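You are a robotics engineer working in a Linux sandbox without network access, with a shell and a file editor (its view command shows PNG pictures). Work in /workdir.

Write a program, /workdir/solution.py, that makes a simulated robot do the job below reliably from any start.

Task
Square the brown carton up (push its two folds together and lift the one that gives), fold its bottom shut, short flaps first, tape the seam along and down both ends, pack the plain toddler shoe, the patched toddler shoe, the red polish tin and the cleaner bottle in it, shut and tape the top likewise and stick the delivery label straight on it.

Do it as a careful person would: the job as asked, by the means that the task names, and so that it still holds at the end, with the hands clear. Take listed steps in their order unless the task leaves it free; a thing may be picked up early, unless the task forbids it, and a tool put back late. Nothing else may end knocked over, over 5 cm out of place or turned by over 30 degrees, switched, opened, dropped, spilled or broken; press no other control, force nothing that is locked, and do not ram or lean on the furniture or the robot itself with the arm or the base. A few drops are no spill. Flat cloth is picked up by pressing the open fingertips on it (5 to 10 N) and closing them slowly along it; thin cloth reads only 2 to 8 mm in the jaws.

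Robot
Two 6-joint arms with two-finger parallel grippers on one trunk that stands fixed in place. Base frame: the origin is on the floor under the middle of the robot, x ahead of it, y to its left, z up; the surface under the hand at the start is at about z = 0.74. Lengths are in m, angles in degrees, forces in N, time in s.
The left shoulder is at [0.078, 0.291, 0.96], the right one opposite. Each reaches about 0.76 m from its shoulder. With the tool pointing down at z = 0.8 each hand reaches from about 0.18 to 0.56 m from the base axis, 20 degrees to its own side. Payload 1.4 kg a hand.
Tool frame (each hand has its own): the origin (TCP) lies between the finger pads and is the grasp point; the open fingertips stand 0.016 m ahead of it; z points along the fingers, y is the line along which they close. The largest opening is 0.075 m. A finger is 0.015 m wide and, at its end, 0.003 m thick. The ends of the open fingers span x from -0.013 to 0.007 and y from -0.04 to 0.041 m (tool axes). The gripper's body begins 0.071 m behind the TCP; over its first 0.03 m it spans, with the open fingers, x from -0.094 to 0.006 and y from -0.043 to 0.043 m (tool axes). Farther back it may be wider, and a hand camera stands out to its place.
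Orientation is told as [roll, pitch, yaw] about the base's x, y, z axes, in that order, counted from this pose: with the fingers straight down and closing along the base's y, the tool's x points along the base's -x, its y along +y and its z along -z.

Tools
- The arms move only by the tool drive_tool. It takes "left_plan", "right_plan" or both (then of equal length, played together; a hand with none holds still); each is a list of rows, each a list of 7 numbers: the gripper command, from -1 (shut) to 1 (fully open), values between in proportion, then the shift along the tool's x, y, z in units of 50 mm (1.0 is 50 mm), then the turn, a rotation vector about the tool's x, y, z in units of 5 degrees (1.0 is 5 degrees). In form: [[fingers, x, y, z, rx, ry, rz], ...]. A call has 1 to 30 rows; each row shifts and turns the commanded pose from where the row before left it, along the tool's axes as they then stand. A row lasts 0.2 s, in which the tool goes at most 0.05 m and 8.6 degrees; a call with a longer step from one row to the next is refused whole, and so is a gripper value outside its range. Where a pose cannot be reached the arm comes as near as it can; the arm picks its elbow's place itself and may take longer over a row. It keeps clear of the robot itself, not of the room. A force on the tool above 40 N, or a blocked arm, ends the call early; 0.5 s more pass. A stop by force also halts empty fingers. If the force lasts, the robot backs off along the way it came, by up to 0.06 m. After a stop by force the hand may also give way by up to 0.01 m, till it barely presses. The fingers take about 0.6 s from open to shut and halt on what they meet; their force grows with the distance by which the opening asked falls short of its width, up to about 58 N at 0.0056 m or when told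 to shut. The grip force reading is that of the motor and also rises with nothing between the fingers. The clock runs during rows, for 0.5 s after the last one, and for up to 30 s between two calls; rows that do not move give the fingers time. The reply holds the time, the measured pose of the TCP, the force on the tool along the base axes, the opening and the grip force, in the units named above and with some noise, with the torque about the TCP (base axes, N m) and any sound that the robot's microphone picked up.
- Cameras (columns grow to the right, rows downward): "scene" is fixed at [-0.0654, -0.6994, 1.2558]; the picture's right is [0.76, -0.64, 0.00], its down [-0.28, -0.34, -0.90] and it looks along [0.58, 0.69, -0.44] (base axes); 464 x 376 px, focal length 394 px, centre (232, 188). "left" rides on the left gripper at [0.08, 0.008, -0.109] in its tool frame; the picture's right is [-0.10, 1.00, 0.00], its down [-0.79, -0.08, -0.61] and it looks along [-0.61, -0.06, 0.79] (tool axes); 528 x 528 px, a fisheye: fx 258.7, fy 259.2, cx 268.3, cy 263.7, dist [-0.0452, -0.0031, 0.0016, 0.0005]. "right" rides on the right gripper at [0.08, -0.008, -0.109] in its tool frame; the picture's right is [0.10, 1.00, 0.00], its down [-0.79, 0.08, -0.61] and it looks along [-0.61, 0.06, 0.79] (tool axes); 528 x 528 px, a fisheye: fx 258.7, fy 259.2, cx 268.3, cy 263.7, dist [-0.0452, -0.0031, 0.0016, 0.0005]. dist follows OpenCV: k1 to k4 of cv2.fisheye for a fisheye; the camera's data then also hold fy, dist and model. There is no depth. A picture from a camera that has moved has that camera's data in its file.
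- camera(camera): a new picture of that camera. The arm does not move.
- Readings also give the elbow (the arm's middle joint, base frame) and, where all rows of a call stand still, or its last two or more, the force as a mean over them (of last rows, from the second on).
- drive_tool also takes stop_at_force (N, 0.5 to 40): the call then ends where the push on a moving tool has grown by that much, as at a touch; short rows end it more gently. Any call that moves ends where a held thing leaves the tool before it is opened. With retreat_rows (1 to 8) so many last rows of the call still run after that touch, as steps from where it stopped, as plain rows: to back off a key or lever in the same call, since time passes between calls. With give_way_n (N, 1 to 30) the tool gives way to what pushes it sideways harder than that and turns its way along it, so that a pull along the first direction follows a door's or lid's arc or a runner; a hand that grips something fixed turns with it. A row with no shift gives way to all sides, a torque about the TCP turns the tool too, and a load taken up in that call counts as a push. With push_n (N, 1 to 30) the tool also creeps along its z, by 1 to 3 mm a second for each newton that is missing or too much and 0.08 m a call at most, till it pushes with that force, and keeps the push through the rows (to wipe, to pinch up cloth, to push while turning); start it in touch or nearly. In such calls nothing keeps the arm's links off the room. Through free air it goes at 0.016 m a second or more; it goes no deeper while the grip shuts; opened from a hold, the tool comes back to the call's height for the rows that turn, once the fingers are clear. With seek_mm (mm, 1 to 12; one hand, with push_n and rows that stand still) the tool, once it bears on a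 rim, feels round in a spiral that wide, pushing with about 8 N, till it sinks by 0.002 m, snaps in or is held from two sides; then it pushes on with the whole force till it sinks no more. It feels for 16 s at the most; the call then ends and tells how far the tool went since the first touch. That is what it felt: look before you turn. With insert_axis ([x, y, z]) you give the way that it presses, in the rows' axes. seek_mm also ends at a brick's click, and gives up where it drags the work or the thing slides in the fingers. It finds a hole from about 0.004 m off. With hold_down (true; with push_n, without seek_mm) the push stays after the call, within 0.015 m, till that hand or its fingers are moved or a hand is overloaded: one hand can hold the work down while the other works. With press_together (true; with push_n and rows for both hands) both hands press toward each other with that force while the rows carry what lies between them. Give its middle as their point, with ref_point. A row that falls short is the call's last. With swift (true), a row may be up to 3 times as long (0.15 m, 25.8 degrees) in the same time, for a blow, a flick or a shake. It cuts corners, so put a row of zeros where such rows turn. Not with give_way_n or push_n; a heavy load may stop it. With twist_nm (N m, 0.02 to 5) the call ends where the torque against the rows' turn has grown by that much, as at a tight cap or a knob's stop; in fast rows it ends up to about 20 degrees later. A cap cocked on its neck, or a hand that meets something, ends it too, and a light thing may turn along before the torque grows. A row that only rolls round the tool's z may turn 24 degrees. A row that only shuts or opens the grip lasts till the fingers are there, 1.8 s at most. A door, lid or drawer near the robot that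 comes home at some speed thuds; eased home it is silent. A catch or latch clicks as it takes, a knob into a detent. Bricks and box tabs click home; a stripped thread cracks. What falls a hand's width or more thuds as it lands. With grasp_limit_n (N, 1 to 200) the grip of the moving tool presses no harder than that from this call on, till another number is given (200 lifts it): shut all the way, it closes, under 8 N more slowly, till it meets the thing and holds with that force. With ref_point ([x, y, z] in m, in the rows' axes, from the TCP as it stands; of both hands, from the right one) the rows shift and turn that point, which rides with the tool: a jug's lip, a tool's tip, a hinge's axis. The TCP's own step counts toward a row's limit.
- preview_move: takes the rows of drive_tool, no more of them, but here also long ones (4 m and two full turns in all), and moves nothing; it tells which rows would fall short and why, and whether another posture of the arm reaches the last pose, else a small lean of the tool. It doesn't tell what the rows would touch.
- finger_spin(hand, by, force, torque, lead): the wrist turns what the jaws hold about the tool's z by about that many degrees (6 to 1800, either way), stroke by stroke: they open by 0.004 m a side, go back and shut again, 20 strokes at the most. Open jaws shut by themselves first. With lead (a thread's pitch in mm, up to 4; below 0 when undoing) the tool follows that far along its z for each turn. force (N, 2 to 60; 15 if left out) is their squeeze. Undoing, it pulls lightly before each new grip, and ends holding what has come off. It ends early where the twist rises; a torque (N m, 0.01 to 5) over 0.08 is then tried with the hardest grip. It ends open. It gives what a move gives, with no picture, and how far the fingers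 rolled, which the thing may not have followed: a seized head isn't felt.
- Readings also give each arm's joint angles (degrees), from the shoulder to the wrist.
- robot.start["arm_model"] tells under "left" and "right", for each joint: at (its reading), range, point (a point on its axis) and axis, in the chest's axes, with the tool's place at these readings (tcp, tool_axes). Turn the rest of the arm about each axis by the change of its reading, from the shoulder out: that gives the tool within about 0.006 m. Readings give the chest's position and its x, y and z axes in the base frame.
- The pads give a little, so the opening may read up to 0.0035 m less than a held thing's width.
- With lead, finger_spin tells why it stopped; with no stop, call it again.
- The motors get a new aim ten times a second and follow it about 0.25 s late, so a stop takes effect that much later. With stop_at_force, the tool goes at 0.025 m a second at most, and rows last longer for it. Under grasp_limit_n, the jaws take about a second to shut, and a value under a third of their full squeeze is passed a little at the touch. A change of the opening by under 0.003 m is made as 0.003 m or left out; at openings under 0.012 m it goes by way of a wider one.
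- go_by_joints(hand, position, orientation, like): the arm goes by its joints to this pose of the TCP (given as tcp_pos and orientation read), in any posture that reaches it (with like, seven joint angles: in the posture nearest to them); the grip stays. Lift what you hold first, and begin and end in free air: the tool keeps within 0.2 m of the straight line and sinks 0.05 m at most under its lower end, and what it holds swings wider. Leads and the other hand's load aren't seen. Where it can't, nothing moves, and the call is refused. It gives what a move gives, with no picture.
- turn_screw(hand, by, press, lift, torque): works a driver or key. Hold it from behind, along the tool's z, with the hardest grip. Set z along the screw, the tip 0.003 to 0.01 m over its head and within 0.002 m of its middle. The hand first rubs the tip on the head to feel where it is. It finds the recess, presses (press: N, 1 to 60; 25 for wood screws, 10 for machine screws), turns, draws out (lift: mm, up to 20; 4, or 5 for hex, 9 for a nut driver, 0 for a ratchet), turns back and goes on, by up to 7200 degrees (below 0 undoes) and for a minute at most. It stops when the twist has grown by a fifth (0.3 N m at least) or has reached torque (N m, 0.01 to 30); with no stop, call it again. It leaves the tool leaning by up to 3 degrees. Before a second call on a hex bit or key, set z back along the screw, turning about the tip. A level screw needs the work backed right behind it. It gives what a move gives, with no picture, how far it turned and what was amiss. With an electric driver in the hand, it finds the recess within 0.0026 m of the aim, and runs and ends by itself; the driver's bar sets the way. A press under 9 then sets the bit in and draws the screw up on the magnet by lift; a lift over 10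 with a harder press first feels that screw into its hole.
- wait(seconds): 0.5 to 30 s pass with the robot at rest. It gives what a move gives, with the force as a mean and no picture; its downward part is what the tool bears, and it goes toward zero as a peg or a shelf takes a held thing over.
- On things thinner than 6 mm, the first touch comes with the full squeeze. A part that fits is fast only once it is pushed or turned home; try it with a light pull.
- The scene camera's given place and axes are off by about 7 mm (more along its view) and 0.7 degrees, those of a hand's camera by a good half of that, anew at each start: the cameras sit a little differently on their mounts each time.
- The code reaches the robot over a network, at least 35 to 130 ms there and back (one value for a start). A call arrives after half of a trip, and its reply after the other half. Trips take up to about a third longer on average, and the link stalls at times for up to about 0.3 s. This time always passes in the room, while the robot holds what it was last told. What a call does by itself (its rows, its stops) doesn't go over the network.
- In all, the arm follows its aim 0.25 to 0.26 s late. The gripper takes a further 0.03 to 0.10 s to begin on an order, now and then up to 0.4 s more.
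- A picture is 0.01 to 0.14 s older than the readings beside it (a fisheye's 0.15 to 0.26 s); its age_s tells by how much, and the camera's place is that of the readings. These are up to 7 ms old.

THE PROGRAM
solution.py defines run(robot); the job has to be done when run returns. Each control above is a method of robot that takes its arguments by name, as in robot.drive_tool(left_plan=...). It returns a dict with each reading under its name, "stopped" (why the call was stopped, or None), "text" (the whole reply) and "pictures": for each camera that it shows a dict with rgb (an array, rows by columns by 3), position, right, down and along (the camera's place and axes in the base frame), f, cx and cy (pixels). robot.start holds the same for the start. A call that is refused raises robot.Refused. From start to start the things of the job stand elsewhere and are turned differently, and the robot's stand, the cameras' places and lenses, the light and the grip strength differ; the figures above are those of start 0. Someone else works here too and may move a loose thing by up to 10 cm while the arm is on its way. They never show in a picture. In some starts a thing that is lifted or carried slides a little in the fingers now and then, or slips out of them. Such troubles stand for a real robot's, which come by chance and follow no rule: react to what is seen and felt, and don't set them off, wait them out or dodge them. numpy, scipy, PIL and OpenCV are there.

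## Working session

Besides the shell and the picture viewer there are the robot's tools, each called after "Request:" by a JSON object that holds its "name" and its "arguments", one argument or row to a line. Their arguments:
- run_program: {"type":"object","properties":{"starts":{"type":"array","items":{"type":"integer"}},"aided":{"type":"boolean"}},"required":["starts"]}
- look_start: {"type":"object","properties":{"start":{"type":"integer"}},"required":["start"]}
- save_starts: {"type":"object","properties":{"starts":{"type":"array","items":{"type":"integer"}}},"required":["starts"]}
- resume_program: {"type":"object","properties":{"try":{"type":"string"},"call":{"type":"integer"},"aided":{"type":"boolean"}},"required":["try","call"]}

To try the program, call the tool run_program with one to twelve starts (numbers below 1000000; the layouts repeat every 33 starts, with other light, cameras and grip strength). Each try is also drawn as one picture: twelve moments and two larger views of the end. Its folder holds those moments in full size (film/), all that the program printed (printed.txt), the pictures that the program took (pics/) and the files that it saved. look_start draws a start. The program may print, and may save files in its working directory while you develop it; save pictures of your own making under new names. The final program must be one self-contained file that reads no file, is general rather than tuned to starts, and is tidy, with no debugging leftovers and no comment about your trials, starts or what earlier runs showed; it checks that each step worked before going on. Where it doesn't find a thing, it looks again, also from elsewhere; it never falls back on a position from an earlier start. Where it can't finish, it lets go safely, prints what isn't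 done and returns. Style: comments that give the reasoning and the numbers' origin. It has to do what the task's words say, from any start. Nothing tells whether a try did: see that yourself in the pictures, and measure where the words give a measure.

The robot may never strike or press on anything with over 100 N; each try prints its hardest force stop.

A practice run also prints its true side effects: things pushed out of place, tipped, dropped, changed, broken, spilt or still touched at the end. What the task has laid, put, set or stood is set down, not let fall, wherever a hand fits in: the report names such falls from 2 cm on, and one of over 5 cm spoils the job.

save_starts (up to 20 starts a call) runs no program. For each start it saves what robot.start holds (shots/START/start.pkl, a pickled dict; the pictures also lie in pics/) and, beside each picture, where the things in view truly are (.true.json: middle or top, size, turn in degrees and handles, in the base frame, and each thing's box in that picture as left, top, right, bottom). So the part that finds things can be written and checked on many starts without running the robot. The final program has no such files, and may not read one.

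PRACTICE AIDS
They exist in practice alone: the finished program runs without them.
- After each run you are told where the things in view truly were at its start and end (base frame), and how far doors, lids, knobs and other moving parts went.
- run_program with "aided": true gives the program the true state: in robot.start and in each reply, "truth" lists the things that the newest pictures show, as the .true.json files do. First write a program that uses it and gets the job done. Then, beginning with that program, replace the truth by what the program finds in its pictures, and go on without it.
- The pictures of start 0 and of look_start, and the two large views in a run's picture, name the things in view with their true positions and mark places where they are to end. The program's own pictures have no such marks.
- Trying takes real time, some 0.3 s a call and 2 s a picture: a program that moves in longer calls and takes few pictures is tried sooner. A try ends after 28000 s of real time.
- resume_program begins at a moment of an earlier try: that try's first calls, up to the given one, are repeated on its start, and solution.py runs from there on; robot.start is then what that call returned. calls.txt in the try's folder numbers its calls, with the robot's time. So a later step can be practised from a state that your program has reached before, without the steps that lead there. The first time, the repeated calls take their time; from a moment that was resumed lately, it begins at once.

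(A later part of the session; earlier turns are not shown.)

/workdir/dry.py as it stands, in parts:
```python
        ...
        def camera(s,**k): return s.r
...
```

```bash
cd /workdir; cat fin/i_carton.py | sed -n 1,250p
```

```text
# Where the work is done: x, y and turn, and how far from the table's edge and right end it has to be at least. These
# places lie where both arms reach; they were found by a search over the arms' joint ranges.
SQUARING = (0.425, -0.285, -93, 0.07, 0.51)
FIRST_STAND = (0.385, -0.18, 108, 0.10)
SEALING = (0.42, -0.11, None, 0.11)
TIPPING = (0.30, -0.15, 88, 0.02)
PACKING = (0.39, -0.29, 98, 0.10)
RELAY = (0.42, -0.06, 45, 0.06)
RIGHTING = (0.4, 0.08, 0, 0.08)  # of goods that have fallen over
GUN_REST = (0.32, -0.66, 25)
# In the flat carton's frame: its left fold, the crease at which the lower short wall begins, and its right fold.
LEFT_FOLD, LOWER_CREASE, RIGHT_FOLD = vec(-0.205, 0, 0), vec(0.035, 0, 0), vec(0.205, 0, 0)
TIP_EDGE = FINGERTIP + vec(0, 0.003, 0)  # of the shut right fingers, on their left side


def sliding(start, end):
    return [start.toward(end, share) for share in np.linspace(0, 1, 6)]


def fold_axes(lean, ahead):
    """In the flat carton's frame: the back of the shut fingers toward a fold, pointing to the right by `lean`."""
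    return rot(vec(0, 1, 0), -lean) @ leaning(90, ahead)


def backstop(flat, ahead, out=0.0, up=0.0, lean=35):
    """The left fingertips on the table at the left fold; they lean away, so that the rising wall has room."""
    return flat @ tipped(LEFT_FOLD + vec(-out, 0, up + 0.0017), fold_axes(lean, ahead))


def backstop_lean(scene, flat, *but):
    return best((0, 10, 20, -10, 30), lambda k: scene.rig.ease("left", [backstop(flat, k, 0.014, up) for up in (0.004, 0.06)], 0, "carton", *but),
                "reach the left fold")


def work_room(scene):
    """The room that the carton's squaring and sealing take, as balls."""
    flat = scene.spot(*SQUARING)
    poses = [backstop(flat, backstop_lean(scene, flat, "gun", *GOODS), 0.014, up) for up in (0, 0.06)]
    blocks = [(at @ Pose((0, 0, 0.007)), vec(0.207, 0.141, 0.007)) for at in sliding(level(*scene.places["carton"]), flat)[1:]]
    blocks += [(flat @ Pose(LEFT_FOLD, rot(vec(0, 1, 0), -135)) @ Pose((0.085, 0, 0)), vec(0.085, 0.141, 0.012)),  # the over-folded wall
               (flat @ Pose(RIGHT_FOLD + vec(0.03, 0, 0.05)), vec(0.025, 0.07, 0.05))]  # the right fingers
    blocks += [(scene.spot(*spot) @ Pose((0, 0, 0.02)), vec(0.14, 0.105, 0.02)) for spot in (FIRST_STAND, SEALING, PACKING)]
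    return np.vstack([hand_balls("left", pose, 0) for pose in poses] + [block_balls(*block) for block in blocks])


def in_the_way(name, at, room, gap):
    return min(gap_to_block(room, *block) for block in bulk_blocks(THINGS[name], at)) < gap


def edgewise(at):
    return abs(at.r[2, 2]) < 0.9


def toppling(scene, at):
    """The ease with which the hand can tilt a gun that stands on edge, and its poses. Toward the plate is tried first."""
    rig, blocks = scene.rig, bulk_blocks(GUN, at)
    holds = {1: at.at(ROLL) + 0.036 * UP, 2: at.at((0.233, -0.034, 0.028))}  # on these blocks: its roll and its nose

    def tilting(way, part, lean, end):
        foot = level(*at.at(ROLL)[:2], 0).p + 0.027 * way
        pinch = tipped(holds[part], leaning(heading(at.r[:, 0]) + end, lean), PAD)
        poses = [Pose(foot, rot(cross(UP, way), angle)) @ Pose(-foot) @ pinch for angle in (0, 18, 36, 55)]
        return [pinch.shifted(-0.06 * pinch.r[:, 2]), *poses, poses[-1].shifted(-0.06 * poses[-1].r[:, 2])]

    def merit(how):
        (way, part, *_), poses = how, tilting(*how)
        ease = rig.ease("right", poses, 0.075, "gun") / 0.6
        if ease > 0:
            balls = np.vstack([hand_balls("right", pose, 0.075) for pose in poses[:2]])
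            ease = min(ease, *(gap_to_block(balls, *block) / 0.01 for i, block in enumerate(blocks) if i != part),
                       *(1 + 50 * rig.room(bulk_balls(GUN, at.shifted(by * way)), "table", "gun") for by in (0.04, 0.08)))
        return ease

    ease, how = easiest(itertools.product((-at.r[:, 2], at.r[:, 2]), holds, (0, 20, 35, 48, 60, 72, -20, -35, -48), (0, 180)), merit)
    return ease, how and tilting(*how)


def topple_gun(scene, at):
    """A push only slides a gun that stands on edge. So the jaws tilt it by 55 degrees, from where it sinks on to its side."""
    rig, poses = scene.rig, toppling(scene, at)[1]
    rig.fingers(right=0.075)
    rig.travel("right", poses[0])
    rig.settle("right")
    rig.move(speed=0.04, rest=1, right=poses[1])
    rig.fingers(rows=6, force=30, right=0)
    rig.move(speed=0.04, spin=20, right=poses[2:-1])
    rig.fingers(rows=4, right=0.075)
    rig.move(speed=0.04, right=poses[-1])


def drag_gun(scene, at):
    """Draws the gun, under fingertips that press on its roll with 12 N, to the nearest place where the hand can take it."""
    rig, top = scene.rig, at.at(ROLL) + 0.055 * UP if edgewise(at) else at.at((0.125, 0.015, 0.029)) + 0.029 * UP

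    def merit(by):
        room = [rig.room(bulk_balls(GUN, at.shifted(share * by)), "table", "gun") for share in (0, 0.33, 0.67, 1)]
        return (min(room) >= min(room[0], 0.01) and room[-1] > 0.02 and scene.on_table(drum(*(at.at(ROLL) + by)[:2], 0.05, (0,))).all()
                and gun_ease(scene, at.shifted(by)))

    def stroke(lean, swing):
        start, push = tipped(top, leaning(heading(top - arm_base("right")) + swing, lean), EDGE_END), 6 * unit(by) - 12 * UP
        return [start.shifted(0.04 * UP), start, start.pressing(-12 * UP), start.shifted(0.2 * by).pressing(push),
                start.shifted(by).pressing(push), start.shifted(by), start.shifted(by + 0.04 * UP)]

    by = best((to.p - TABLE_Z * UP for to in places_near(level(0, 0, 0), 0.24, 0.03, (0,)) if to.p[:2].any()), merit, "draw the gun near")
    poses = stroke(*best(itertools.product((33, 25, 40, 46), (0, 30, -30)), lambda how: rig.ease("right", stroke(*how), 0, "gun"), "reach the gun"))
    rig.fingers(right=0)
    rig.travel("right", poses[0])
    rig.settle("right")
    rig.move(speed=0.04, right=poses[1:])


def raised(at, angle):
    """The gun with its handle lifted, so that it stands on its nose at an angle."""
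    nose = min(at.at(cuboid((0.2475,), (0,), (0.004, 0.054))), key=lambda corner: corner[2])
    turn = rot(cross(UP, at.r[:, 0]), angle + math.degrees(math.asin(at.r[2, 0])))
    return Pose((*nose[:2], TABLE_Z), turn) @ Pose(-nose) @ at if angle else at


def raising(scene, at, ramps=(0, 180), highs=(15, 30, 0, 45, -15)):
    """The ease with which the hand can raise the gun to 60 degrees, and how: its poses, the way that its ramp faces,
    and by how much it points toward the nose at the top."""
    def arc(ramp, high, low):
        return [tipped(raised(at, angle).at((-0.01, 0, 0.024)),
                       leaning(heading(at.r[:, 0]) + ramp, (low + (high - low) * angle / 60) * cs(ramp)[0]), PAD) for angle in (0, 15, 30, 45, 60)]

    def merit(way):
        return scene.rig.ease("right", [way[-1].shifted(0.02 * UP), way[2], way[0], clear_of(way[0])], 0.06, "gun") / 0.6

    return easiest(((arc(*how), *how[:2]) for how in itertools.product(ramps, highs, (0, 20, -20, 35, 48))), lambda option: merit(option[0]))


def turn_gun_over(scene, at):
    """The gun lies plate up. In a pinch of 14 N it swings between the pads: so it is raised on its nose,
    gripped hard to be tilted past the upright, and let down the other way up."""
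    rig, plans = scene.rig, []
    places = [to for to in places_near(level(*GUN_REST), 0.2, 0.05, range(-120, 121, 20)) if fits(scene, "gun", to, 0.015)]

    def choose(at):
        up, ramp, high = best([raising(scene, at)], lambda plan: plan[0], "raise the gun")[1]
        to = best(places, lambda to: raising(scene, to, (180 - ramp,), (60 - high,))[0], "lay the gun down")
        plans.append((at, up, to, raising(scene, to, (180 - ramp,), (60 - high,))[1][0]))
        return GUN_CARRY._replace(pose=at.inverse() @ up[0], force=14)

    take(scene, "right", "gun", choose)
    at, up, to, down = plans[-1]
    rig.load["right"] = Load(weight=2.3)  # its nose bears the rest
    rig.move(speed=0.06, rest=2, right=up[1:])
    rig.fingers(rows=6, right=0)
    note_held(scene, "right", "gun", GUN_CARRY._replace(pose=raised(at, 60).inverse() @ up[-1]))
    rig.move(speed=0.06, right=up[-1].shifted(0.02 * UP))
    rig.travel("right", down[-1].shifted(0.02 * UP), speed=0.1)
    rig.load["right"] = Load(weight=2.3)
    rig.move(speed=0.03, rest=2, right=down[-1])
    rig.fingers(rows=6, force=14, right=0)
    rig.move(speed=0.06, rest=2, right=down[-2::-1])
    scene.put("gun", (*to.p[:2], heading(to.r[:, 0])))
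    release(scene, "right", 0.06)
    rig.move(speed=0.08, right=clear_of(down[0]))


def gun_ease(scene, at):
    """How well the hand can take the gun as it lies: on edge, plate up or on its plate."""
    if edgewise(at):
        return toppling(scene, at)[0]
    if at.r[2, 2] < 0:
        return raising(scene, at)[0]
    return easiest(all_grips("gun"), lambda grip: grip_ease(scene, "right", "gun", at, grip))[0]


def right_gun(scene):
    """After a fall: finds the gun, and gets it back on to its plate and into reach."""
    for _ in range(8):
        at = scene.known("gun", "right")
        mend = drag_gun if gun_ease(scene, at) < 0.4 else topple_gun if edgewise(at) else turn_gun_over if at.r[2, 2] < 0 else None
        if mend is None:
            return
        scene.rig.park("left")
        try:
            mend(scene, at)
        finally:
            scene.dropped.add("gun")
    raise Trouble("the gun does not get back on to its plate")


def put_gun_down(scene):
    if scene.held["right"]:
        set_down(scene, "right", scene.rest)
    with contextlib.suppress(Trouble):  # if it has fallen, the arms had better know where it lies
        scene.known("gun", "right")


def put_gun_aside(scene):
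    """The gun has to be out of the carton's room, and to lie so that the hand can take it for taping."""
    def suits(at, slack):
        return (grip_ease(scene, "right", "gun", at, GUN_WORK) > 0.6 + 15 * slack and not in_the_way("gun", at, scene.room, 0.012 + slack)
                and fits(scene, "gun", at, 0.008 + slack))

    if scene.home is None:
        scene.room = work_room(scene)
        scene.home = scene.rest = scene.at("gun")
    put_gun_down(scene)
    right_gun(scene)
    if not suits(scene.at("gun"), 0):
        places = (at for slack in (0.014, 0.005) for at in places_near(level(*GUN_REST), 0.18, 0.02, range(-30, 31, 10)) if suits(at, slack))
        carry(scene, "right", "gun", list(itertools.islice(places, 10)))
    scene.rest = scene.at("gun")


def put_goods_aside(scene):
    scene.rig.park("right")
    for name in GOODS:
        at = scene.known(name, "left")
        if in_the_way(name, at, scene.room, 0.012):
            turns = range(-90, 91, 30) if "shoe" in name else (0,)
            places = (to for to in places_near(level(*scene.places[name]), 0.4, 0.025, turns) if math.dist(to.p[:2], arm_base("left")[:2]) < 0.56
                      and fits(scene, name, to, 0.03) and not in_the_way(name, to, scene.room, 0.025))
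            bring(scene, name, list(itertools.islice(places, 40)))
    scene.rig.park(*HANDS)


def slide_flat(scene):
    """Drags the flat carton to its place under both hands' fingertips; only the pads' corners have any friction."""
    rig, to = scene.rig, scene.spot(*SQUARING)
    for leans in ((33, 25, 40, 48), (33, 25, 40, 48), (25, 33, 40, 48), (20, 28, 40, 48)):  # from about 45 on, the pads lift off
        flat = scene.locate("carton", "right")
        if np.linalg.norm(flat.p - to.p) < 0.015 and abs(heading(to.r.T @ flat.r[:, 0])) < 5:
            return
        way = sliding(flat, to)

        def finger(h, at, up=0.0, push=vec(0, 0, 0), how=None):
            lean, swing = how or hold[h]
            place = at.at((-0.155, 0, 0.009 + up) if h == "left" else (0.12, 0, 0.011 + up))
            return tipped(place, leaning(heading(place - arm_base(h)) - SIDE[h] * swing, lean), EDGE_END).pressing(push)

        def merit(h, how):
            # Steep fingers that point the way they go would wedge themselves against the friction of 0.4.
            along = finger(h, flat, how=how).r[:, 2]
            free = math.sqrt(1 - along[2] ** 2) + 0.4 * along[2] * unit(along * vec(1, 1, 0)) @ ahead[h]
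            return min(free / 0.4, rig.ease(h, [finger(h, at, how=how) for at in way], 0, "carton"))

        ahead = {h: unit(finger(h, to, how=(0, 0)).p - finger(h, flat, how=(0, 0)).p) for h in HANDS}
        hold = {h: best(itertools.product(leans, (0, 40, -40, 80)), functools.partial(merit, h), "reach the flat carton") for h in HANDS}
        rig.fingers(left=0, right=0)
        rig.approach(**{h: finger(h, flat, 0.04) for h in HANDS})
        rig.settle(*HANDS)
        rig.move(speed=0.05, **{h: [finger(h, flat), finger(h, flat, 0, -6 * UP)] for h in HANDS})
        # The soft wrists trail by the drag, some 3 N each, so they are led by that.
```

```bash
cd /workdir; cat fin/i_carton.py | sed -n 250,480p
```

```text
        # The soft wrists trail by the drag, some 3 N each, so they are led by that.
        rig.move(speed=0.04, rest=2, **{h: [finger(h, at, 0, 2.5 * ahead[h] - 6 * UP) for at in way[1:]] for h in HANDS})
        rig.move(speed=0.06, **{h: [finger(h, to), finger(h, to, 0.05)] for h in HANDS})
        scene.put("carton", (*to.p[:2], heading(to.r[:, 0])))
        rig.park("left")
    raise Trouble("the flat carton does not follow the fingers")


def feel_table(rig, hand):
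    """Tells the slanting fingertips, 12 mm above the table, to go 4 mm into it: some 15 N. Returns by how much its
    height was misjudged. A stop on force would not do, for the joints' friction sets that off in free air."""
    start = rig.goal[hand]
    rig.move(speed=0.012, rest=1, **{hand: start.shifted(-0.016 * UP)})
    off = rig.pose(hand).at(FINGERTIP)[2] - start.at(FINGERTIP)[2] + 0.012
    rig.move(speed=0.05, rest=1, **{hand: start})
    log("   table", hand, round(off, 4))
    return np.clip(off, -0.003, 0.003)


def square_up(scene):
    """The left fingertips back the left fold; the right ones push the right fold toward it and lift it."""
    rig, flat = scene.rig, level(*scene.places["carton"])
    ahead = backstop_lean(scene, flat)
    # The wall clears the left hand up to 60 degrees more than that leans. Below about 100 degrees the creases'
    # spring can make the carton slide if the hand leaves, so it leans as far as there is room for.
    last = 60 + best((52, 46, 40, 35), lambda k: 2 * rig.ease("left", [backstop(flat, ahead, 0, 0.004, k)], 0, "carton"), "back the left fold")

    def fold(angle):
        """The right fold's crease when the walls stand at an angle, and the line to it from the left fold."""
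        place = LOWER_CREASE + 2 * SHORT * vec(cs(angle)[0], 0, cs(angle)[1])
        return place + found, unit(place - LEFT_FOLD)

    def on_edge(angle, push=0.0, out=0.0):
        """The fingertips' edge, for they alone have friction, on that crease."""
        place, line = fold(angle)
        r = fold_axes(np.interp(angle, (50, 75), (-25, -10)), 4)
        return (flat @ tipped(place + out * line, r, TIP_EDGE)).pressing(-push * flat.r @ line)

    def on_corner(angle, push=0.0, out=0.0):
        """The fingers' slippery back on the raised fold, 20 mm from their tips; it tapers by 12 degrees. At first it
        pushes toward the left fold, later so steeply that the table's friction alone holds the carton."""
        place, line = fold(angle)
        slope = max(math.degrees(math.asin(line[2])), np.interp(angle, (60, 92, 115, 135), (0, 63, 63, 55)))
        r = fold_axes(slope - 12, np.interp(angle, (20, 80), (4, 18)))
        away = vec(cs(slope)[0], 0, cs(slope)[1])
        return (flat @ tipped(place + (0.011 + out) * away + 0.02 * r[:, 2], r)).pressing(-push * flat.r @ away)

    def behind(angle=0.0, push=0.0, out=0.0, up=-0.003):
        lean = np.interp(angle, (75, last), (35, last - 60))
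        return backstop(flat, ahead, out, up + off["left"], lean).pressing(0.6 * push * flat.r[:, 0])

    def squeeze(finger, *steps):
        """Returns how far apart the two hands' fingertips are then."""
        rig.move(speed=0.035, rest=3, right=[finger(*step) for step in steps], left=[behind(*step) for step in steps])
        watch(steps[-1], round(np.linalg.norm(rig.pose("right").at(FINGERTIP) - rig.pose("left").at(FINGERTIP)), 3))  # dev
        return np.linalg.norm(rig.pose("right").at(FINGERTIP) - rig.pose("left").at(FINGERTIP))

    rig.fingers(left=0, right=0)
    beside = {"left": backstop(flat, ahead, 0.014, 0.012), "right": flat @ tipped(RIGHT_FOLD + vec(0.02, 0, 0.0133), fold_axes(-25, 4))}
    rig.approach(**{h: beside[h].shifted(0.04 * UP) for h in HANDS})
    rig.move(speed=0.06, **beside)
    rig.settle(*HANDS)
    off = {h: feel_table(rig, h) for h in HANDS}
    rig.move(speed=0.03, left=[behind(out=0.014), behind()])
    # The push has a lever only within 2.5 mm of the crease, which lies 10 mm above the table. The soft wrist
    # lets the tips sink as they meet the fold, so the height is corrected by where they have got to.
    found = (0.008 + off["right"]) * UP
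    for _ in range(6):
        rig.move(speed=0.025, rest=1, right=[on_edge(2, 0, 0.006), on_edge(2, 0, -0.018)])
        x, _, z = flat.local(rig.pose("right").at(TIP_EDGE)) - off["right"] * UP
        log("   edge", round(x, 4), round(z, 4))
        if abs(z - 0.01) < 0.0012:
            break
        rig.move(speed=0.04, right=on_edge(2, 0, 0.006))
        found = found + (0.01 - z) * UP
    # Once the carton is off the table, its weight no longer holds it flat, and the folds give at about 12 N.
    rig.move(speed=0.03, right=on_edge(12, 1, -0.018))
    found = vec(x - RIGHT_FOLD[0], 0, 0.004 + off["right"])
    if squeeze(on_edge, (12, 5)) < 0.395:
        raise Trouble("the fingertips have slipped off a fold")
    if abs(squeeze(on_edge, (14, 17), (16, 17), (25, 13), (40, 8), (55, 5), (72, 3)) - 0.34) > 0.018:
        raise Trouble("the fold has not risen with the fingers")
    # That leaves the fold some 5 cm high, for a better hold. The creases keep only about 0.6 of a fold, so the
    # wall is then taken on to its stop at 135 degrees.
    rig.move(speed=0.05, left=behind(), right=[on_edge(65), on_edge(50, 0, 0.01), on_edge(35, 0, 0.03), on_edge(20, 0, 0.035), on_corner(11, 0, 0.025)])
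    watch("back")  # dev
    squeeze(on_corner, (11, 0), (20, 6), (35, 5), (50, 4), (60, 3), (76, 2), (84, 2), (92, 2), (last, 2))
    rig.move(speed=0.08, left=[behind(last, 0, 0.04, 0.03), behind(0, 0, 0.11, 0.16)])
    watch(95)  # dev
    rig.move(speed=0.04, rest=2, right=[on_corner(angle, 1.5) for angle in np.linspace(last, 135, 4)] + [on_corner(139, 3)])
    watch(141)  # dev
    rig.wait(12)  # the creases creep, which is worth 15 degrees
    rig.move(speed=0.05, right=[on_corner(angle) for angle in (135, 115, 105, 92)] + [on_corner(88, 0, 0.015), on_corner(88, 0, 0.04)])
    watch("end")  # dev
    middle = flat.at((LEFT_FOLD + LOWER_CREASE) / 2)
    scene.set_carton(Carton((*middle[:2], heading(-flat.r[:, 0])), True, OPEN, OPEN))
    rig.park("left")
    if abs(scene.locate_carton("right", shear_step=4).shear) > 20:
        raise Trouble("the carton has not stayed square")


def on_the_way(before, after):
    """The carton in either posture, at several places between the two."""
    return [carton.at(before.place + share * (after.place - before.place) + (x, 0, 0))
            for carton in (before, after) for share in (0, 0.5, 1) for x in (-0.06, 0, 0.06)]


def stand_up(scene, spot):
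    """Stands the lying carton on its far end: the right hand pinches the upper flap at the near end and lifts it."""
    rig, carton, to = scene.rig, scene.carton, scene.spot(*spot)
    if not carton.lying:  # it has dropped on to its feet
        return shift(scene, spot)
    standing = Carton((*to.p[:2], heading(to.r[:, 0])), False, carton.lower, carton.upper)
    tube = Pose(carton.walls().p, rot_z(carton.place[2] - 90))  # x runs away from the robot
    edge = vec(carton.below, 0, -OUTSIDE[1])  # that it rolls on
    start, end = Pose(tube.at(edge), tube.r), to @ Pose((0, OUTSIDE[1], 0), rot_z(-90))

    def pinch(skew, angle, share=1.0, lift=0.0, bend=0.0):
        at = start.toward(end, share).shifted(lift * UP) @ Pose((0, 0, 0), rot(vec(0, 1, 0), angle)) @ Pose(-edge)
        jaws = Pose((0.014 - FLAP, 0, 0), tool_axes(vec(cs(skew)[0], cs(skew)[1], 0), vec(0, -1, 0)))
        bent, straight = (at @ Pose((-WALL, 0, SHORT + 0.002), rot(vec(0, 1, 0), b)) @ jaws for b in (bend, 0))
        return bent if 0 < angle < 70 else Pose(straight.p, bent.r)

    # It hangs from the flap at 56 degrees, and is carried so. The flap's bend, which springs back, spares the wrist.
    way = ((0, 0, 0, 15), (8, 0, 0, 15), (25, 0.2, 0, 15), (42, 0.55, 0.005, 10), (56, 0.9, 0.015, 3), (56, 1, 0.015, 0),
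           (58, 1, 0, 0), (70, 1, 0, -4), (80, 1, 0, -9), (90, 1, 0, -18))

    def merit(skew):
        return 0.5 + margin("right", pinch(skew, *way[0]) @ Pose((0, 0, -0.045)), *(pinch(skew, *step) for step in way)) / 12

    skew = best((-8, 0, 8, -16, 16, 24, -24, 32, 40), merit, "stand the carton up")
    way, away = [pinch(skew, *step) for step in way], pinch(skew, 90, 1, 0, -32) @ Pose((0, 0, -0.045))
    rig.fingers(right=0.05)
    rig.travel("right", way[0] @ Pose((0, 0, -0.045)))
    rig.settle("right")
    rig.move(speed=0.06, right=way[0])
    rig.fingers(rows=4, right=0)
    check_flap(rig)
    rig.load["right"], scene.outcomes = Load(weight=1.3), on_the_way(carton, standing)
    rig.move(speed=0.08, spin=25, rest=1, right=way[1:-2])
    rig.load["right"] = NO_LOAD
    rig.fingers(right=0.012)  # past its balance it settles by itself, between loose fingers
    rig.move(speed=0.06, spin=25, rest=1, right=way[-2:])
    rig.fingers(right=0.04)
    rig.move(speed=0.08, right=away)
    scene.set_carton(standing)
    scene.outcomes = []
    scene.locate_carton("right", shear_step=3 * (carton.lower == OPEN))


def check_flap(rig):
    if not 0.001 < rig.opening("right") < 0.008:
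        raise Trouble("the flap is not between the fingers")


def shift(scene, spot, slack=0.012):
    """Moves the standing carton by its near long flap, unless its middle and its turn are within the slack of the spot."""
    rig, to = scene.rig, scene.spot(*spot)
    for _ in range(3):
        carton = scene.carton
        box = carton.frame()
        if np.linalg.norm(box.p - to.p) < slack and abs(heading(to.r.T @ box.r[:, 0])) < slack / 0.003:
            return

        def pinch(at, lean, up=0.0):
            # Higher up, the wrist can't point straight down.
            return at @ Pose((0, SHORT + 0.001, carton.height() - 0.023 + up), rot(vec(1, 0, 0), -250 * up) @ leaning(180, lean))

        lean = best((0, 10, 20, 30, -10, 40), lambda k: 0.5 + margin("right", pinch(box, k), pinch(to, k)) / 10,
                    "reach the near flap")
        rig.fingers(right=0.05)
        rig.travel("right", pinch(box, lean, 0.05))
        rig.move(speed=0.08, right=pinch(box, lean))
        rig.settle("right")
        rig.fingers(rows=4, right=0)
        check_flap(rig)
        rig.move(speed=0.05, spin=20, right=[pinch(at, lean, 0.005) for at in sliding(box, to)])
        rig.settle("right")
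        rig.move(speed=0.05, right=pinch(to, lean))
        rig.fingers(right=0.04)
        rig.move(speed=0.08, right=pinch(to, lean, 0.05))
        scene.set_carton(carton.at((*to.p[:2], heading(to.r[:, 0]))))
        scene.locate_carton("right")


def tip_over(scene):
    """Lays the standing carton down, its open end toward the robot.

    Each hand's pads straddle an end wall's upper edge near the front, and make a pivot that it swings on.
    """
    rig, carton, edge = scene.rig, scene.locate_carton("right"), scene.spot(*TIPPING)
    if carton.lying:  # it has dropped that way
        return
    lying = Carton((*edge.at((0, -carton.below - 0.008, 0))[:2], heading(edge.r[:, 0])), True, SHUT, OPEN)
    far, high = OUTSIDE[1] + 0.066, carton.height() - 0.022  # the pivot, from the edge that the carton rolls on

    def pivot(angle):
        # Lifted, it hangs at 58 degrees; till then it is free to be carried to where it is to lie.
        c, s = cs(max(angle, 50))
        at = (carton.frame() @ Pose((0, 0.066, 0))).toward(edge @ Pose((0, far * c - high * s, 0)), min(angle / 45, 1))
        return at.shifted((high * cs(angle)[0] + far * cs(angle)[1] + np.interp(angle, (0, 45, 55), (0, 0.008, 0))) * UP)

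    def pad(h, at, ahead, gap=0.0, push=0.0):
        inward = -SIDE[h] * at.r[:, 0]
        along = inward * (0.85 if h == "left" else 0.75) - UP - at.r[:, 1] * ahead
        r = rot_z(-0.35 * (heading(at.r[:, 0]) - 90)) @ tool_axes(along, at.r[:, 1])
        corner = max((vec(x, -0.0375 * np.sign(r[:, 1] @ inward), 0.016) for x in (-0.008, 0.001)), key=lambda c: r @ c @ inward)
        return tipped(at.p - inward * (OUTSIDE[0] + gap), r, corner).pressing(push * inward)

    way = [pivot(angle) for angle in (0, 10, 20, 30, 40, 45, 50, 55, 62, 70, 80, 90)]
    ahead = {h: best(options, lambda k: 0.3 + margin(h, *(pad(h, at, k) for at in way)) / 10, "reach the carton's ends")
             for h, options in (("left", (0.25, 0.5, 0.75, 0.0)), ("right", (1.0, 0.75, 1.25, 0.5)))}
    rig.fingers(left=0.075, right=0.075)
    rig.approach(**{h: pad(h, way[0], ahead[h], 0.025).shifted(0.015 * UP) for h in HANDS})
    rig.move(speed=0.05, **{h: pad(h, way[0], ahead[h], 0.015) for h in HANDS})
    rig.settle(*HANDS)
    rig.move(speed=0.03, rest=2, **{h: [pad(h, way[0], ahead[h], 0, push) for push in (0, 8)] for h in HANDS})
    scene.outcomes = on_the_way(carton, lying)
    rig.heard.clear()
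    rig.move(speed=0.05, spin=25, rest=2, **{h: [pad(h, at, ahead[h], 0, 8) for at in way[1:]] for h in HANDS})
    rig.move(speed=0.04, **{h: [pad(h, way[-1], ahead[h]), pad(h, way[-1], ahead[h], 0.03).shifted(0.015 * UP)] for h in HANDS})
    if "thud" in rig.heard:
        raise Trouble("the carton has slipped from between the hands")
    scene.set_carton(lying)
    scene.outcomes = []
    rig.park("left")
    scene.locate_carton("right")
```

```bash
cd /workdir; ls runs/144_start327; sed -n 300,345p runs/144_start327/calls.txt | cut -c1-200; cat runs/144_start327/printed.txt; cat go.py; ls dev
```

```text
calls.txt
film
film.png
pics
printed.txt
solution.py
300 568.4 s drive_tool
301 569.6 s drive_tool
302 571.0 s drive_tool
303 573.2 s drive_tool
304 576.8 s drive_tool
305 579.8 s drive_tool
306 583.4 s drive_tool
307 586.2 s drive_tool
308 593.4 s drive_tool
309 598.5 s drive_tool
310 599.2 s drive_tool
311 600.4 s drive_tool
312 602.0 s drive_tool
313 603.6 s drive_tool
314 605.0 s drive_tool
315 610.5 s drive_tool
316 611.6 s wait
317 611.7 s camera
318 613.9 s drive_tool
319 615.0 s wait
320 615.0 s camera
321 616.8 s drive_tool
322 619.5 s drive_tool
323 622.4 s drive_tool
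324 623.4 s drive_tool
325 624.2 s drive_tool
326 626.6 s drive_tool
327 633.2 s drive_tool
328 634.4 s drive_tool
329 636.8 s drive_tool
330 639.8 s drive_tool
331 642.4 s drive_tool
332 643.4 s wait
333 643.5 s camera
334 645.6 s drive_tool
335 646.6 s wait
336 646.7 s camera
337 651.5 s drive_tool
338 652.6 s wait
339 652.7 s camera
340 654.1 s drive_tool
341 655.2 s wait
342 655.3 s camera
343 656.8 s drive_tool
344 660.6 s drive_tool
345 661.4 s drive_tool
Trying to fold the short bottom flaps: the short flaps jam
Trying to fold the short bottom flaps: no way is found to reach the long flaps
Trying to stand it upright: the flap is not between the fingers
Trying to stand it upright: the flap is not between the fingers
Trying to stand it upright: the flap is not between the fingers
Trying to stand it upright: the flap is not between the fingers
Trying to stand it upright: no way is found to stand the carton up
Trying to stand it upright: no way is found to stand the carton up
Not done: stand it upright; pack the plain shoe; pack the patched shoe; pack the tin; pack the bottle; bring the carton between the hands; fold the short top flaps; set it straight again; have the tape gun ready again; fold the long top flaps; tape the top; put the tape gun down; stick the label on; see that the label lies straight
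# go.py [run call] [until=N] [halt=0] [dry=0] [end=file]: build the development program, and dry-run it when it resumes
import sys,glob,pickle,subprocess
opt=dict(a.split('=') for a in sys.argv[1:] if '=' in a); pos=[a for a in sys.argv[1:] if '=' not in a]; R=None
if pos:
    run=sorted(glob.glob('runs/'+pos[0]+'*'))[0]; S=pickle.load(open(run+'/states.pkl','rb'))
    R=[v for v in S.values() if v[1]==int(pos[1])][int(opt.get('nth',0))]; print(run,'call',R[0])
src=''.join(open(f).read() for f in sorted(glob.glob('fin/[a-z]_*.py')))+open('dev/spy.py').read()
if 'end' in opt: src+=open(opt['end']).read()
src+='UNTIL = %s\nHALT = %s\nRESUME = %r\n'%(opt.get('until',-1),opt.get('halt',1),R)
open('solution.py','w').write(src); compile(src,'solution.py','exec')
if R and opt.get('dry','1')=='1': subprocess.run('python3 dry.py',shell=True)
drop.py
drop_gun.py
drypatch.py
loosen_gun.py
s129.py
shoe.py
spy.py
x_crack.py
x_tape.py
x_tape2.py
```

```bash
cd /workdir; cat fin/d_rig.py
```

```text
def give_under(hand, q, point, force):
    """Degrees by which each joint yields to a force on a point (tool frame) of the hand."""
    if not force.any():
        return np.zeros(6)
    here = tool_pose(hand, q).at(point)
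    levers = [(tool_pose(hand, q + 0.01 * step).at(point) - here) / math.radians(0.01) for step in np.eye(6)]
    return np.degrees(np.array(levers) @ force / JOINT_STIFFNESS)


def find_way(start, end, free):
    """Joint postures from start to end with free straight legs between them: two random trees, then short cuts."""
    if free(start, end):
        return [start, end]
    chance = np.random.default_rng(0)
    trees = [[[start]], [[end]]]  # each branch is the way from its root
    for turn in range(600):
        mine, theirs = trees[turn % 2], trees[1 - turn % 2]
        shares = chance.dirichlet((1, 1, 1))
        aim = shares @ [start, end, RAISED] + chance.normal(size=6) * (5 + turn / 15)
        aim = np.clip(aim, JOINT_LO + vec(6, 6, 30, 6, 6, 6), JOINT_HI - 6)
        branch = min(mine, key=lambda way: np.abs((way[-1] - aim) * SWEEP).sum())
        aim = branch[-1] + (aim - branch[-1]) * chance.uniform(0.2, 1)
        if not free(branch[-1], aim):
            continue
        mine.append(branch + [aim])
        for facing in sorted(theirs, key=lambda way: np.abs((way[-1] - aim) * SWEEP).sum())[:2]:
            if free(aim, facing[-1]):
                way = (mine[-1] + facing[::-1])[::-1 if turn % 2 else 1]
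                short = [0]
                while short[-1] < len(way) - 1:
                    short.append(next(i for i in range(len(way) - 1, short[-1], -1)
                                      if i == short[-1] + 1 or free(way[short[-1]], way[i])))
                return [way[i] for i in short]
    return None


OTHER = {"left": "right", "right": "left"}
SWEEP = np.radians(vec(0.55, 0.55, 0.45, 0.28, 0.2, 0.12))  # m that the hand goes, at most, for a degree of each joint
RAISED = vec(0, 0, 60, 60, 90, 0)  # a posture with the hand high over the table
JOINT_STIFFNESS = vec(300, 1000, 1000, 13, 16, 11)  # N m / rad: torque readings over the joints' lag
PARKED = {"left": tool_pose("left", vec(0, -10, 75, 70, 90, 0)),  # out of the other hand's way and of its pictures
          "right": tool_pose("right", vec(-10, -10, 75, 70, 90, 0))}
# A fingertip's middle and its corners: at the foot of the ramp, and at the end of the straight edge.
FINGERTIP, RAMP_END, EDGE_END = vec(-0.004, 0, 0.016), vec(-0.008, 0, 0.016), vec(0.001, 0, 0.016)

# What a hand holds, in the tool frame: its shape, its weight in N and middle, and the point that it pushes with.
Load = collections.namedtuple("Load", "balls weight middle point", defaults=(np.zeros((0, 4)), 0.0, FINGERTIP, FINGERTIP))
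NO_LOAD = Load()


class Rig:
    """Moves the hands through true poses: the arms' errors and their give are taken out on the way."""

    def __init__(self, robot):
        self.robot, self.reply = robot, robot.start
        self.aim = {h: self.read_pose(h) for h in HANDS}  # what the controller was last told, as it reads it
        self.arms = {h: Arm(h, self.aim[h].inverse() @ Picture(robot.start["pictures"][h]).pose) for h in HANDS}
        self.goal = {h: self.pose(h) for h in HANDS}
        self.adrift = {h: False for h in HANDS}
        self.trim = {h: np.zeros(6) for h in HANDS}
        self.grip = {h: 1.0 for h in HANDS}
        self.load = {h: NO_LOAD for h in HANDS}
        self.heard = []
        self.blocks = {"table": (Pose((0.5, 0, TABLE_Z - 0.1)), vec(2, 2, 0.1)),  # what travel keeps clear of
                       "stand": (Pose((-0.04, 0, 0.765)), vec(0.203, 0.465, 0.1)),  # as the controller keeps clear of it
                       "trunk": (Pose((-0.1, 0, 1.15)), vec(0.1, 0.08, 0.3)),
                       **{h + " shoulder": (Pose(arm_base(h)), vec(0.06, 0.06, 0.07)) for h in HANDS}}

    def read_pose(self, hand):
        return Pose(self.reply[hand + "_tcp_pos"], from_rpy(self.reply[hand + "_orientation"]))

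    def joints(self, hand):
        """The joint readings; the pose reading has more digits, so it is used where it can be."""
        q = joints_for(hand, self.read_pose(hand))
        return np.delete(self.reply[hand + "_joint angles"], 2) if q is None else q

    def pose(self, hand):
        """Where the hand truly is."""
        return self.arms[hand].pose(self.joints(hand))

    def opening(self, hand):
        return self.reply[hand + "_opening"]

    def wait(self, seconds):
        self.reply = self.robot.wait(seconds=seconds)

    def picture(self, hand):
        self.wait(0.5)  # a picture is up to 0.26 s old, and the hand has to be at rest by then
        picture = Picture(self.robot.camera(camera=hand)["pictures"][hand])
        picture.pose = self.pose(hand) @ self.arms[hand].mount
        return picture

    def _command(self, hand, goal):
        q, load = self.arms[hand].readings(goal), self.load[hand]
        if q is not None:
            q = q + self.trim[hand] + give_under(hand, q, load.middle, load.weight * UP) + give_under(hand, q, load.point, goal.push)
        if q is None or max(np.max(JOINT_LO - q), np.max(q - JOINT_HI)) > 8:
            raise Trouble(f"the {hand} hand cannot reach {np.round(goal.p, 3)}")
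        # A few degrees beyond a wrist stop: keep the TCP's place and give up that much of the turn.
        place, low, high = tool_pose(hand, q).p, JOINT_LO + 0.3, JOINT_HI - 0.3
        for _ in range(6):
            if np.all((low <= q) & (q <= high)):
                break
            near = joints_for(hand, Pose(place, tool_pose(hand, np.clip(q, low, high)).r))
            q = q if near is None else near
        return tool_pose(hand, np.clip(q, low, high))

    def move(self, speed=0.15, spin=35.0, rest=0, **named):
        """Drives one hand or both through lists of poses, in step; other names go to drive_tool."""
        paths = {h: named.pop(h) for h in HANDS if h in named}
        paths = {h: [self.goal[h]] + ([p] if isinstance(p, Pose) else list(p)) for h, p in paths.items()}
        legs = max(len(p) for p in paths.values()) - 1
        for path in paths.values():
            path += [path[-1]] * (legs + 1 - len(path))
        seconds = [max(max(np.linalg.norm(p[i + 1].p - p[i].p) / speed,
                           np.linalg.norm(turn_between(p[i].r, p[i + 1].r)) / spin,
                           np.linalg.norm(p[i + 1].push - p[i].push) / 10.0) for p in paths.values()) + 1e-6
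                   for i in range(legs)]
        clock = np.concatenate([[0], np.cumsum(seconds)])
        places = np.interp(np.linspace(0, clock[-1], int(clock[-1] / 0.2) + 2)[1:], clock, np.arange(legs + 1))
        legs_at = np.minimum(places.astype(int), legs - 1)
        aims = {h: [self._command(h, path[i].toward(path[i + 1], s - i)) for i, s in zip(legs_at, places)]
                for h, path in paths.items()}
        for h, path in paths.items():
            aims[h] += [aims[h][-1]] * rest
            self.goal[h] = path[-1]
        self._play(aims, named)

    def _play(self, aims, options):
        """Sends the aims as rows. Any stop is trouble."""
        rows = {h: [] for h in aims}
        for i in range(len(next(iter(aims.values())))):
            # A row may go 50 mm and 8.6 degrees; longer ones are split, for both hands alike.
            pairs = {h: (steps[i - 1] if i else self.aim[h], steps[i]) for h, steps in aims.items()}
            parts = 1 + int(max(max(np.linalg.norm(b.p - a.p) / 0.049, np.linalg.norm(turn_between(a.r, b.r)) / 8.4)
                                for a, b in pairs.values()))
            for h, (a, b) in pairs.items():
                rows[h] += [a.toward(b, (k + 1) / parts) for k in range(parts)]
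        for first in range(0, len(next(iter(rows.values()))), 30):
            plans = {}
            for h, steps in rows.items():
                plans[h + "_plan"] = []
                for step in steps[first:first + 30]:
                    was = self.aim[h]
                    plans[h + "_plan"].append([self.grip[h], *(was.local(step.p) / 0.05).tolist(),
                                               *(turn_between(was.r, step.r) / 5).tolist()])
                    self.aim[h] = step
            self.reply = self.robot.drive_tool(**plans, **options)
            self.heard += re.findall(r"\b(rip|snap|thud)\b", self.reply["text"])
            why = self.reply["stopped"] or ("a row fell short" if "short" in self.reply["text"] else None)
            if why:
                # The controller has taken about the places that both hands got to as their new aims.
                self.aim = {h: self.read_pose(h) for h in HANDS}
                self.goal = {h: self.pose(h) for h in HANDS}
                self.adrift = {h: True for h in HANDS}
                if "robot's body" in self.reply["text"]:
                    self.blocks["stand"][1][:] += 0.01
                raise Trouble(f"a move was stopped: {why}")

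    def balls(self, hand, pose=None, opening=None):
        opening = (self.grip[hand] + 1) * 0.0375 if opening is None else opening
        return balls_at(hand, joints_for(hand, pose or self.goal[hand]), opening, self.load[hand].balls)

    def room(self, balls, *but):
        """The least gap between the balls and the known things, but for those whose names begin so."""
        return min(gap_to_block(balls, *block) for name, block in self.blocks.items() if not name.startswith(but))

    def ease(self, hand, poses, opening, *but):
        """1 where the empty hand has 12 degrees to its joint stops and 15 mm of room in all these poses; 0 for none."""
        ease = min(1, margin(hand, *poses) / 12)
        for pose in poses:
            if ease > 0:  # the arm's own errors may take up that margin; 4 degrees beyond a stop are borne
                ease = min(ease, (joint_margin(self.arms[hand].readings(pose)) + 4) / 12)
            if ease > 0:
                balls = hand_balls(hand, pose, opening)
                ease = min(ease, self.room(balls, "table", *but) / 0.015, gap_to_block(balls, *self.blocks["table"]) / 0.002)
        return ease

    def travel(self, hand, goal, speed=0.21):
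        """Free travel by the joints, round the known things and the other arm."""
        self.anchor(hand)
        other, opening = self.balls(OTHER[hand]), (self.grip[hand] + 1) * 0.0375

        def gaps(q):
            balls = balls_at(hand, q, opening, self.load[hand].balls)
            return balls[0, :3], vec(gap_between(balls, other), *(gap_to_block(balls, *b) for b in self.blocks.values()))

        def clear(q):
            # Near either end less room will do, but it has to grow with the distance from there.
            tip, have = gaps(q)
            need = [gap - 0.003 + 0.3 * np.linalg.norm(tip - place) for place, gap in at_ends]
            return np.all(have >= np.minimum(room, np.min(need, axis=0)))

        def free(a, b):
            shares = np.linspace(0, 1, 2 + int(np.abs((b - a) * SWEEP).sum() / 0.02))[1:]
            return all(clear(a + (b - a) * k) for k in shares[np.argsort(abs(shares - 0.5))])

        self.trim[hand] = np.zeros(6)
        ends = [joints_for(hand, pose) for pose in (self.goal[hand], goal)]
        if ends[0] is None or ends[1] is None:
            raise Trouble(f"the {hand} hand cannot reach {np.round(goal.p, 3)}")
        at_ends = [gaps(q) for q in ends]
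        for room in (0.03, 0.018):
            way = find_way(*ends, free)
            if way:
                break
        else:
            raise Trouble(f"the {hand} hand finds no free way to {np.round(goal.p, 3)}")
        poses = [tool_pose(hand, a + (b - a) * k) for a, b in zip(way, way[1:])
                 for k in np.linspace(0, 1, 2 + int(np.abs(b - a).max() / 5))[1:]]
        self.move(speed=speed, spin=speed * 180, **{hand: poses})

    def approach(self, left, right):
        """Brings both hands in, one after the other."""
        self.park("left")
        self.travel("right", right)
        self.travel("left", left)

    def park(self, *hands):
        for h in hands:
            if np.linalg.norm(self.goal[h].p - PARKED[h].p) > 0.01:
                self.travel(h, PARKED[h])

    def anchor(self, hand):
        """In free air, after a stop: make the controller's aim known again, for rows only tell steps from it."""
        if self.adrift[hand]:
            read = self.read_pose(hand)
            self.reply = self.robot.go_by_joints(hand=hand, position=read.p.tolist(), orientation=to_rpy(read.r).tolist())
            self.aim[hand], self.goal[hand], self.adrift[hand] = read, self.pose(hand), False

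    def settle(self, *hands):
        """In free air: lead the joints by what friction and sag have left them short of the goal."""
        for h in hands:
            miss = self.arms[h].readings(self.goal[h]) - self.joints(h)
            self.trim[h] = np.clip(self.trim[h] + 0.8 * miss, -4, 4)
        self.move(**{h: self.goal[h] for h in hands})

    def fingers(self, rows=3, force=200, **openings):
        """Sets the openings (in m; 0 shuts) of one hand or both, and the most that they squeeze with."""
        for h, opening in openings.items():
            self.grip[h] = float(np.clip(opening / 0.0375 - 1, -1, 1))
        self._play({h: [self.aim[h]] * rows for h in openings}, {"grasp_limit_n": force})
```

```bash
cd /workdir; cat > solution.py <<'EOF'
def run(robot):
    for t in robot.start.get("truth", []):
        print(t)
    for k in ("left_tcp_pos", "left_orientation", "left_ft_force", "right_tcp_pos", "right_orientation", "right_ft_force", "text"):
        print(k, robot.start.get(k))
    for c in ("scene", "left", "right"):
        r = robot.camera(camera=c)
    r = robot.camera(camera="scene")
    print([ (t.get("name"), t) for t in r.get("truth", []) if "box" in str(t.get("name")) or "carton" in str(t.get("name"))])
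EOF
sed -n 1,80p dev/spy.py
```

```text
# ---- development only ----
import pickle, zlib, time, traceback
np.set_printoptions(precision=4, suppress=True, linewidth=200)
LOG = open("log.txt", "w"); STATES = {}; SPY = None
def log(*a): print(*a, file=LOG, flush=True)
def flat(x):
    n = type(x).__name__
    if n in ("Load", "Grip", "Thing"): return {"__nt": n, "v": [flat(v) for v in x]}
    if n in ("Pose", "Arm", "Carton", "Rig", "Scene"): return {"__cls": n, "v": {k: flat(v) for k, v in x.__dict__.items() if k not in ("robot", "reply", "heard")}}
    if isinstance(x, dict): return {k: flat(v) for k, v in x.items()}
    if isinstance(x, (list, tuple)): return type(x)(flat(v) for v in x)
    return x
def unflat(x):
    if isinstance(x, dict) and "__nt" in x: return globals()[x["__nt"]](*[unflat(v) for v in x["v"]])
    if isinstance(x, dict) and "__cls" in x:
        o = object.__new__(globals()[x["__cls"]]); o.__dict__.update(unflat(x["v"])); return o
    if isinstance(x, dict): return {k: unflat(v) for k, v in x.items()}
    if isinstance(x, (list, tuple)): return type(x)(unflat(v) for v in x)
    return x
TAKEN = {"label"}
class Spy:
    def __init__(s, robot):
        s.robot, s.start, s.Refused, s.n, s.truth, s.now, s.rig, s.said = robot, robot.start, robot.Refused, 0, {}, {}, None, ""
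        s.note(robot.start)
    def note(s, r):
        if r.get("truth"):
            s.now = {t["name"].replace("brown carton ", ""): t for t in r["truth"]}
            for n, t in s.now.items():
                if n in s.truth and "flap" not in n and "wall" not in n and "inside" not in n and "cone" not in n and "centre" in t and n != "brown carton":
                    mine = next((k for k, v in dict(TRUE, gun="red tape gun").items() if v == n), None)
                    d = np.subtract(t["centre"], s.truth[n]["centre"])
                    if np.linalg.norm(d[:2]) > 0.008 and not (mine in TAKEN): log("   MOVED", n, np.round(1000 * d), "tilt", t.get("tilt"))
                    if mine in TAKEN and not any(v and v[0] == mine for v in s.scene.held.values()) and mine != "label": TAKEN.discard(mine)
            s.truth.update(s.now)
        if s.rig: TAKEN.update(v[0] for v in s.scene.held.values() if v); TAKEN.update(GOODS if max(v[1] for v in STATES.values() or [(0, 0)]) > 17 else ())
    def angles(s):
        return " ".join("%s=%.0f" % ("".join(w[:2] if i == 0 else w[0] for i, w in enumerate(n.split())), t["now"]) for n, t in sorted(s.now.items()) if "now" in t and abs(t["now"]) > 3 and n not in ("back wall", "right wall"))
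    def __getattr__(s, name):
        def call(**k):
            r = getattr(s.robot, name)(**k); s.n += 1; s.note(r)
            if name == "camera":
                log("#%d cam %s" % (s.n, k["camera"]), s.angles() if s.angles() != s.said else ""); s.said = s.angles()
            elif name != "wait":
                t = "#%d" % s.n
                for h in HANDS:
                    if h + "_plan" in k and s.rig:
                        t += " %s%s F%s o%.0f e%s" % (h[0].upper(), np.round(1000 * np.array(r[h + "_tcp_pos"])).astype(int).tolist(), np.round(r[h + "_ft_force"]).astype(int).tolist(), r[h + "_opening"] * 1000,
                                                      np.round((r[h + "_tcp_pos"] - s.rig.aim[h].p) * 1000).astype(int).tolist())
                extra = [l for l in r["text"].split("\n") if not l.startswith(("clock", "left_", "right_", "chest", "left joints", "right joints", "truth"))]
                log(t.replace(", ", ","), *["!" + e[:150] for e in extra if e])
            return r
        return call
def spied(robot):
    global SPY
    SPY = Spy(robot)
    if RESUME: SPY.start = dict(SPY.start, pictures={h: dict(rgb=0, right=[1,0,0], down=[0,1,0], along=[0,0,1], position=[0,0,0], f=1, fy=1, cx=1, cy=1, dist=[0]) for h in HANDS})
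    return SPY
def resumed(scene):
    rig = scene.rig; done = 0
    if RESUME:
        SPY.n, done, blob = RESUME; old = unflat(pickle.loads(zlib.decompress(blob)))
        fresh = dict(rig.blocks); rig.__dict__.update(old.__dict__.pop("rig").__dict__); scene.__dict__.update(old.__dict__); rig.blocks.update(fresh)
        if "shapes" not in old.__dict__:
            done = done + (done > 7) + (done > 9) + (done > 18) + (done > 20)
            if scene.home is not None:
                keep_ = dict(rig.blocks); scene.remove("carton"); scene.room = work_room(scene); rig.blocks = keep_
        if "untaped" not in old.__dict__: scene.untaped = scene.hold is not None
        if "ends" not in old.__dict__: y = table_grid(CELL)[scene.free][:, 1]; scene.ends = (y.min(), y.max())
        if "wall" not in rig.blocks: rig.blocks["wall"] = wall_at(table_grid(CELL)[scene.free][:, 1].max() + 0.045)
    SPY.rig = rig; SPY.scene = scene; SPY.first = done
    if "dev_start" in globals(): done = dev_start(scene)
    return done
def checkpoint(scene, done):
    log("== %d %s  call %d t%.0f cpu%.0f" % (done, STEPS[done][0], SPY.n, scene.rig.reply["clock"], time.process_time()))
    STATES[SPY.n] = (SPY.n, done, zlib.compress(pickle.dumps(flat(scene)))); pickle.dump(STATES, open("states.pkl", "wb"))
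    if done == UNTIL and "dev_end" in globals(): dev_end(scene)
    return done == UNTIL
def halted(scene, trouble):
```

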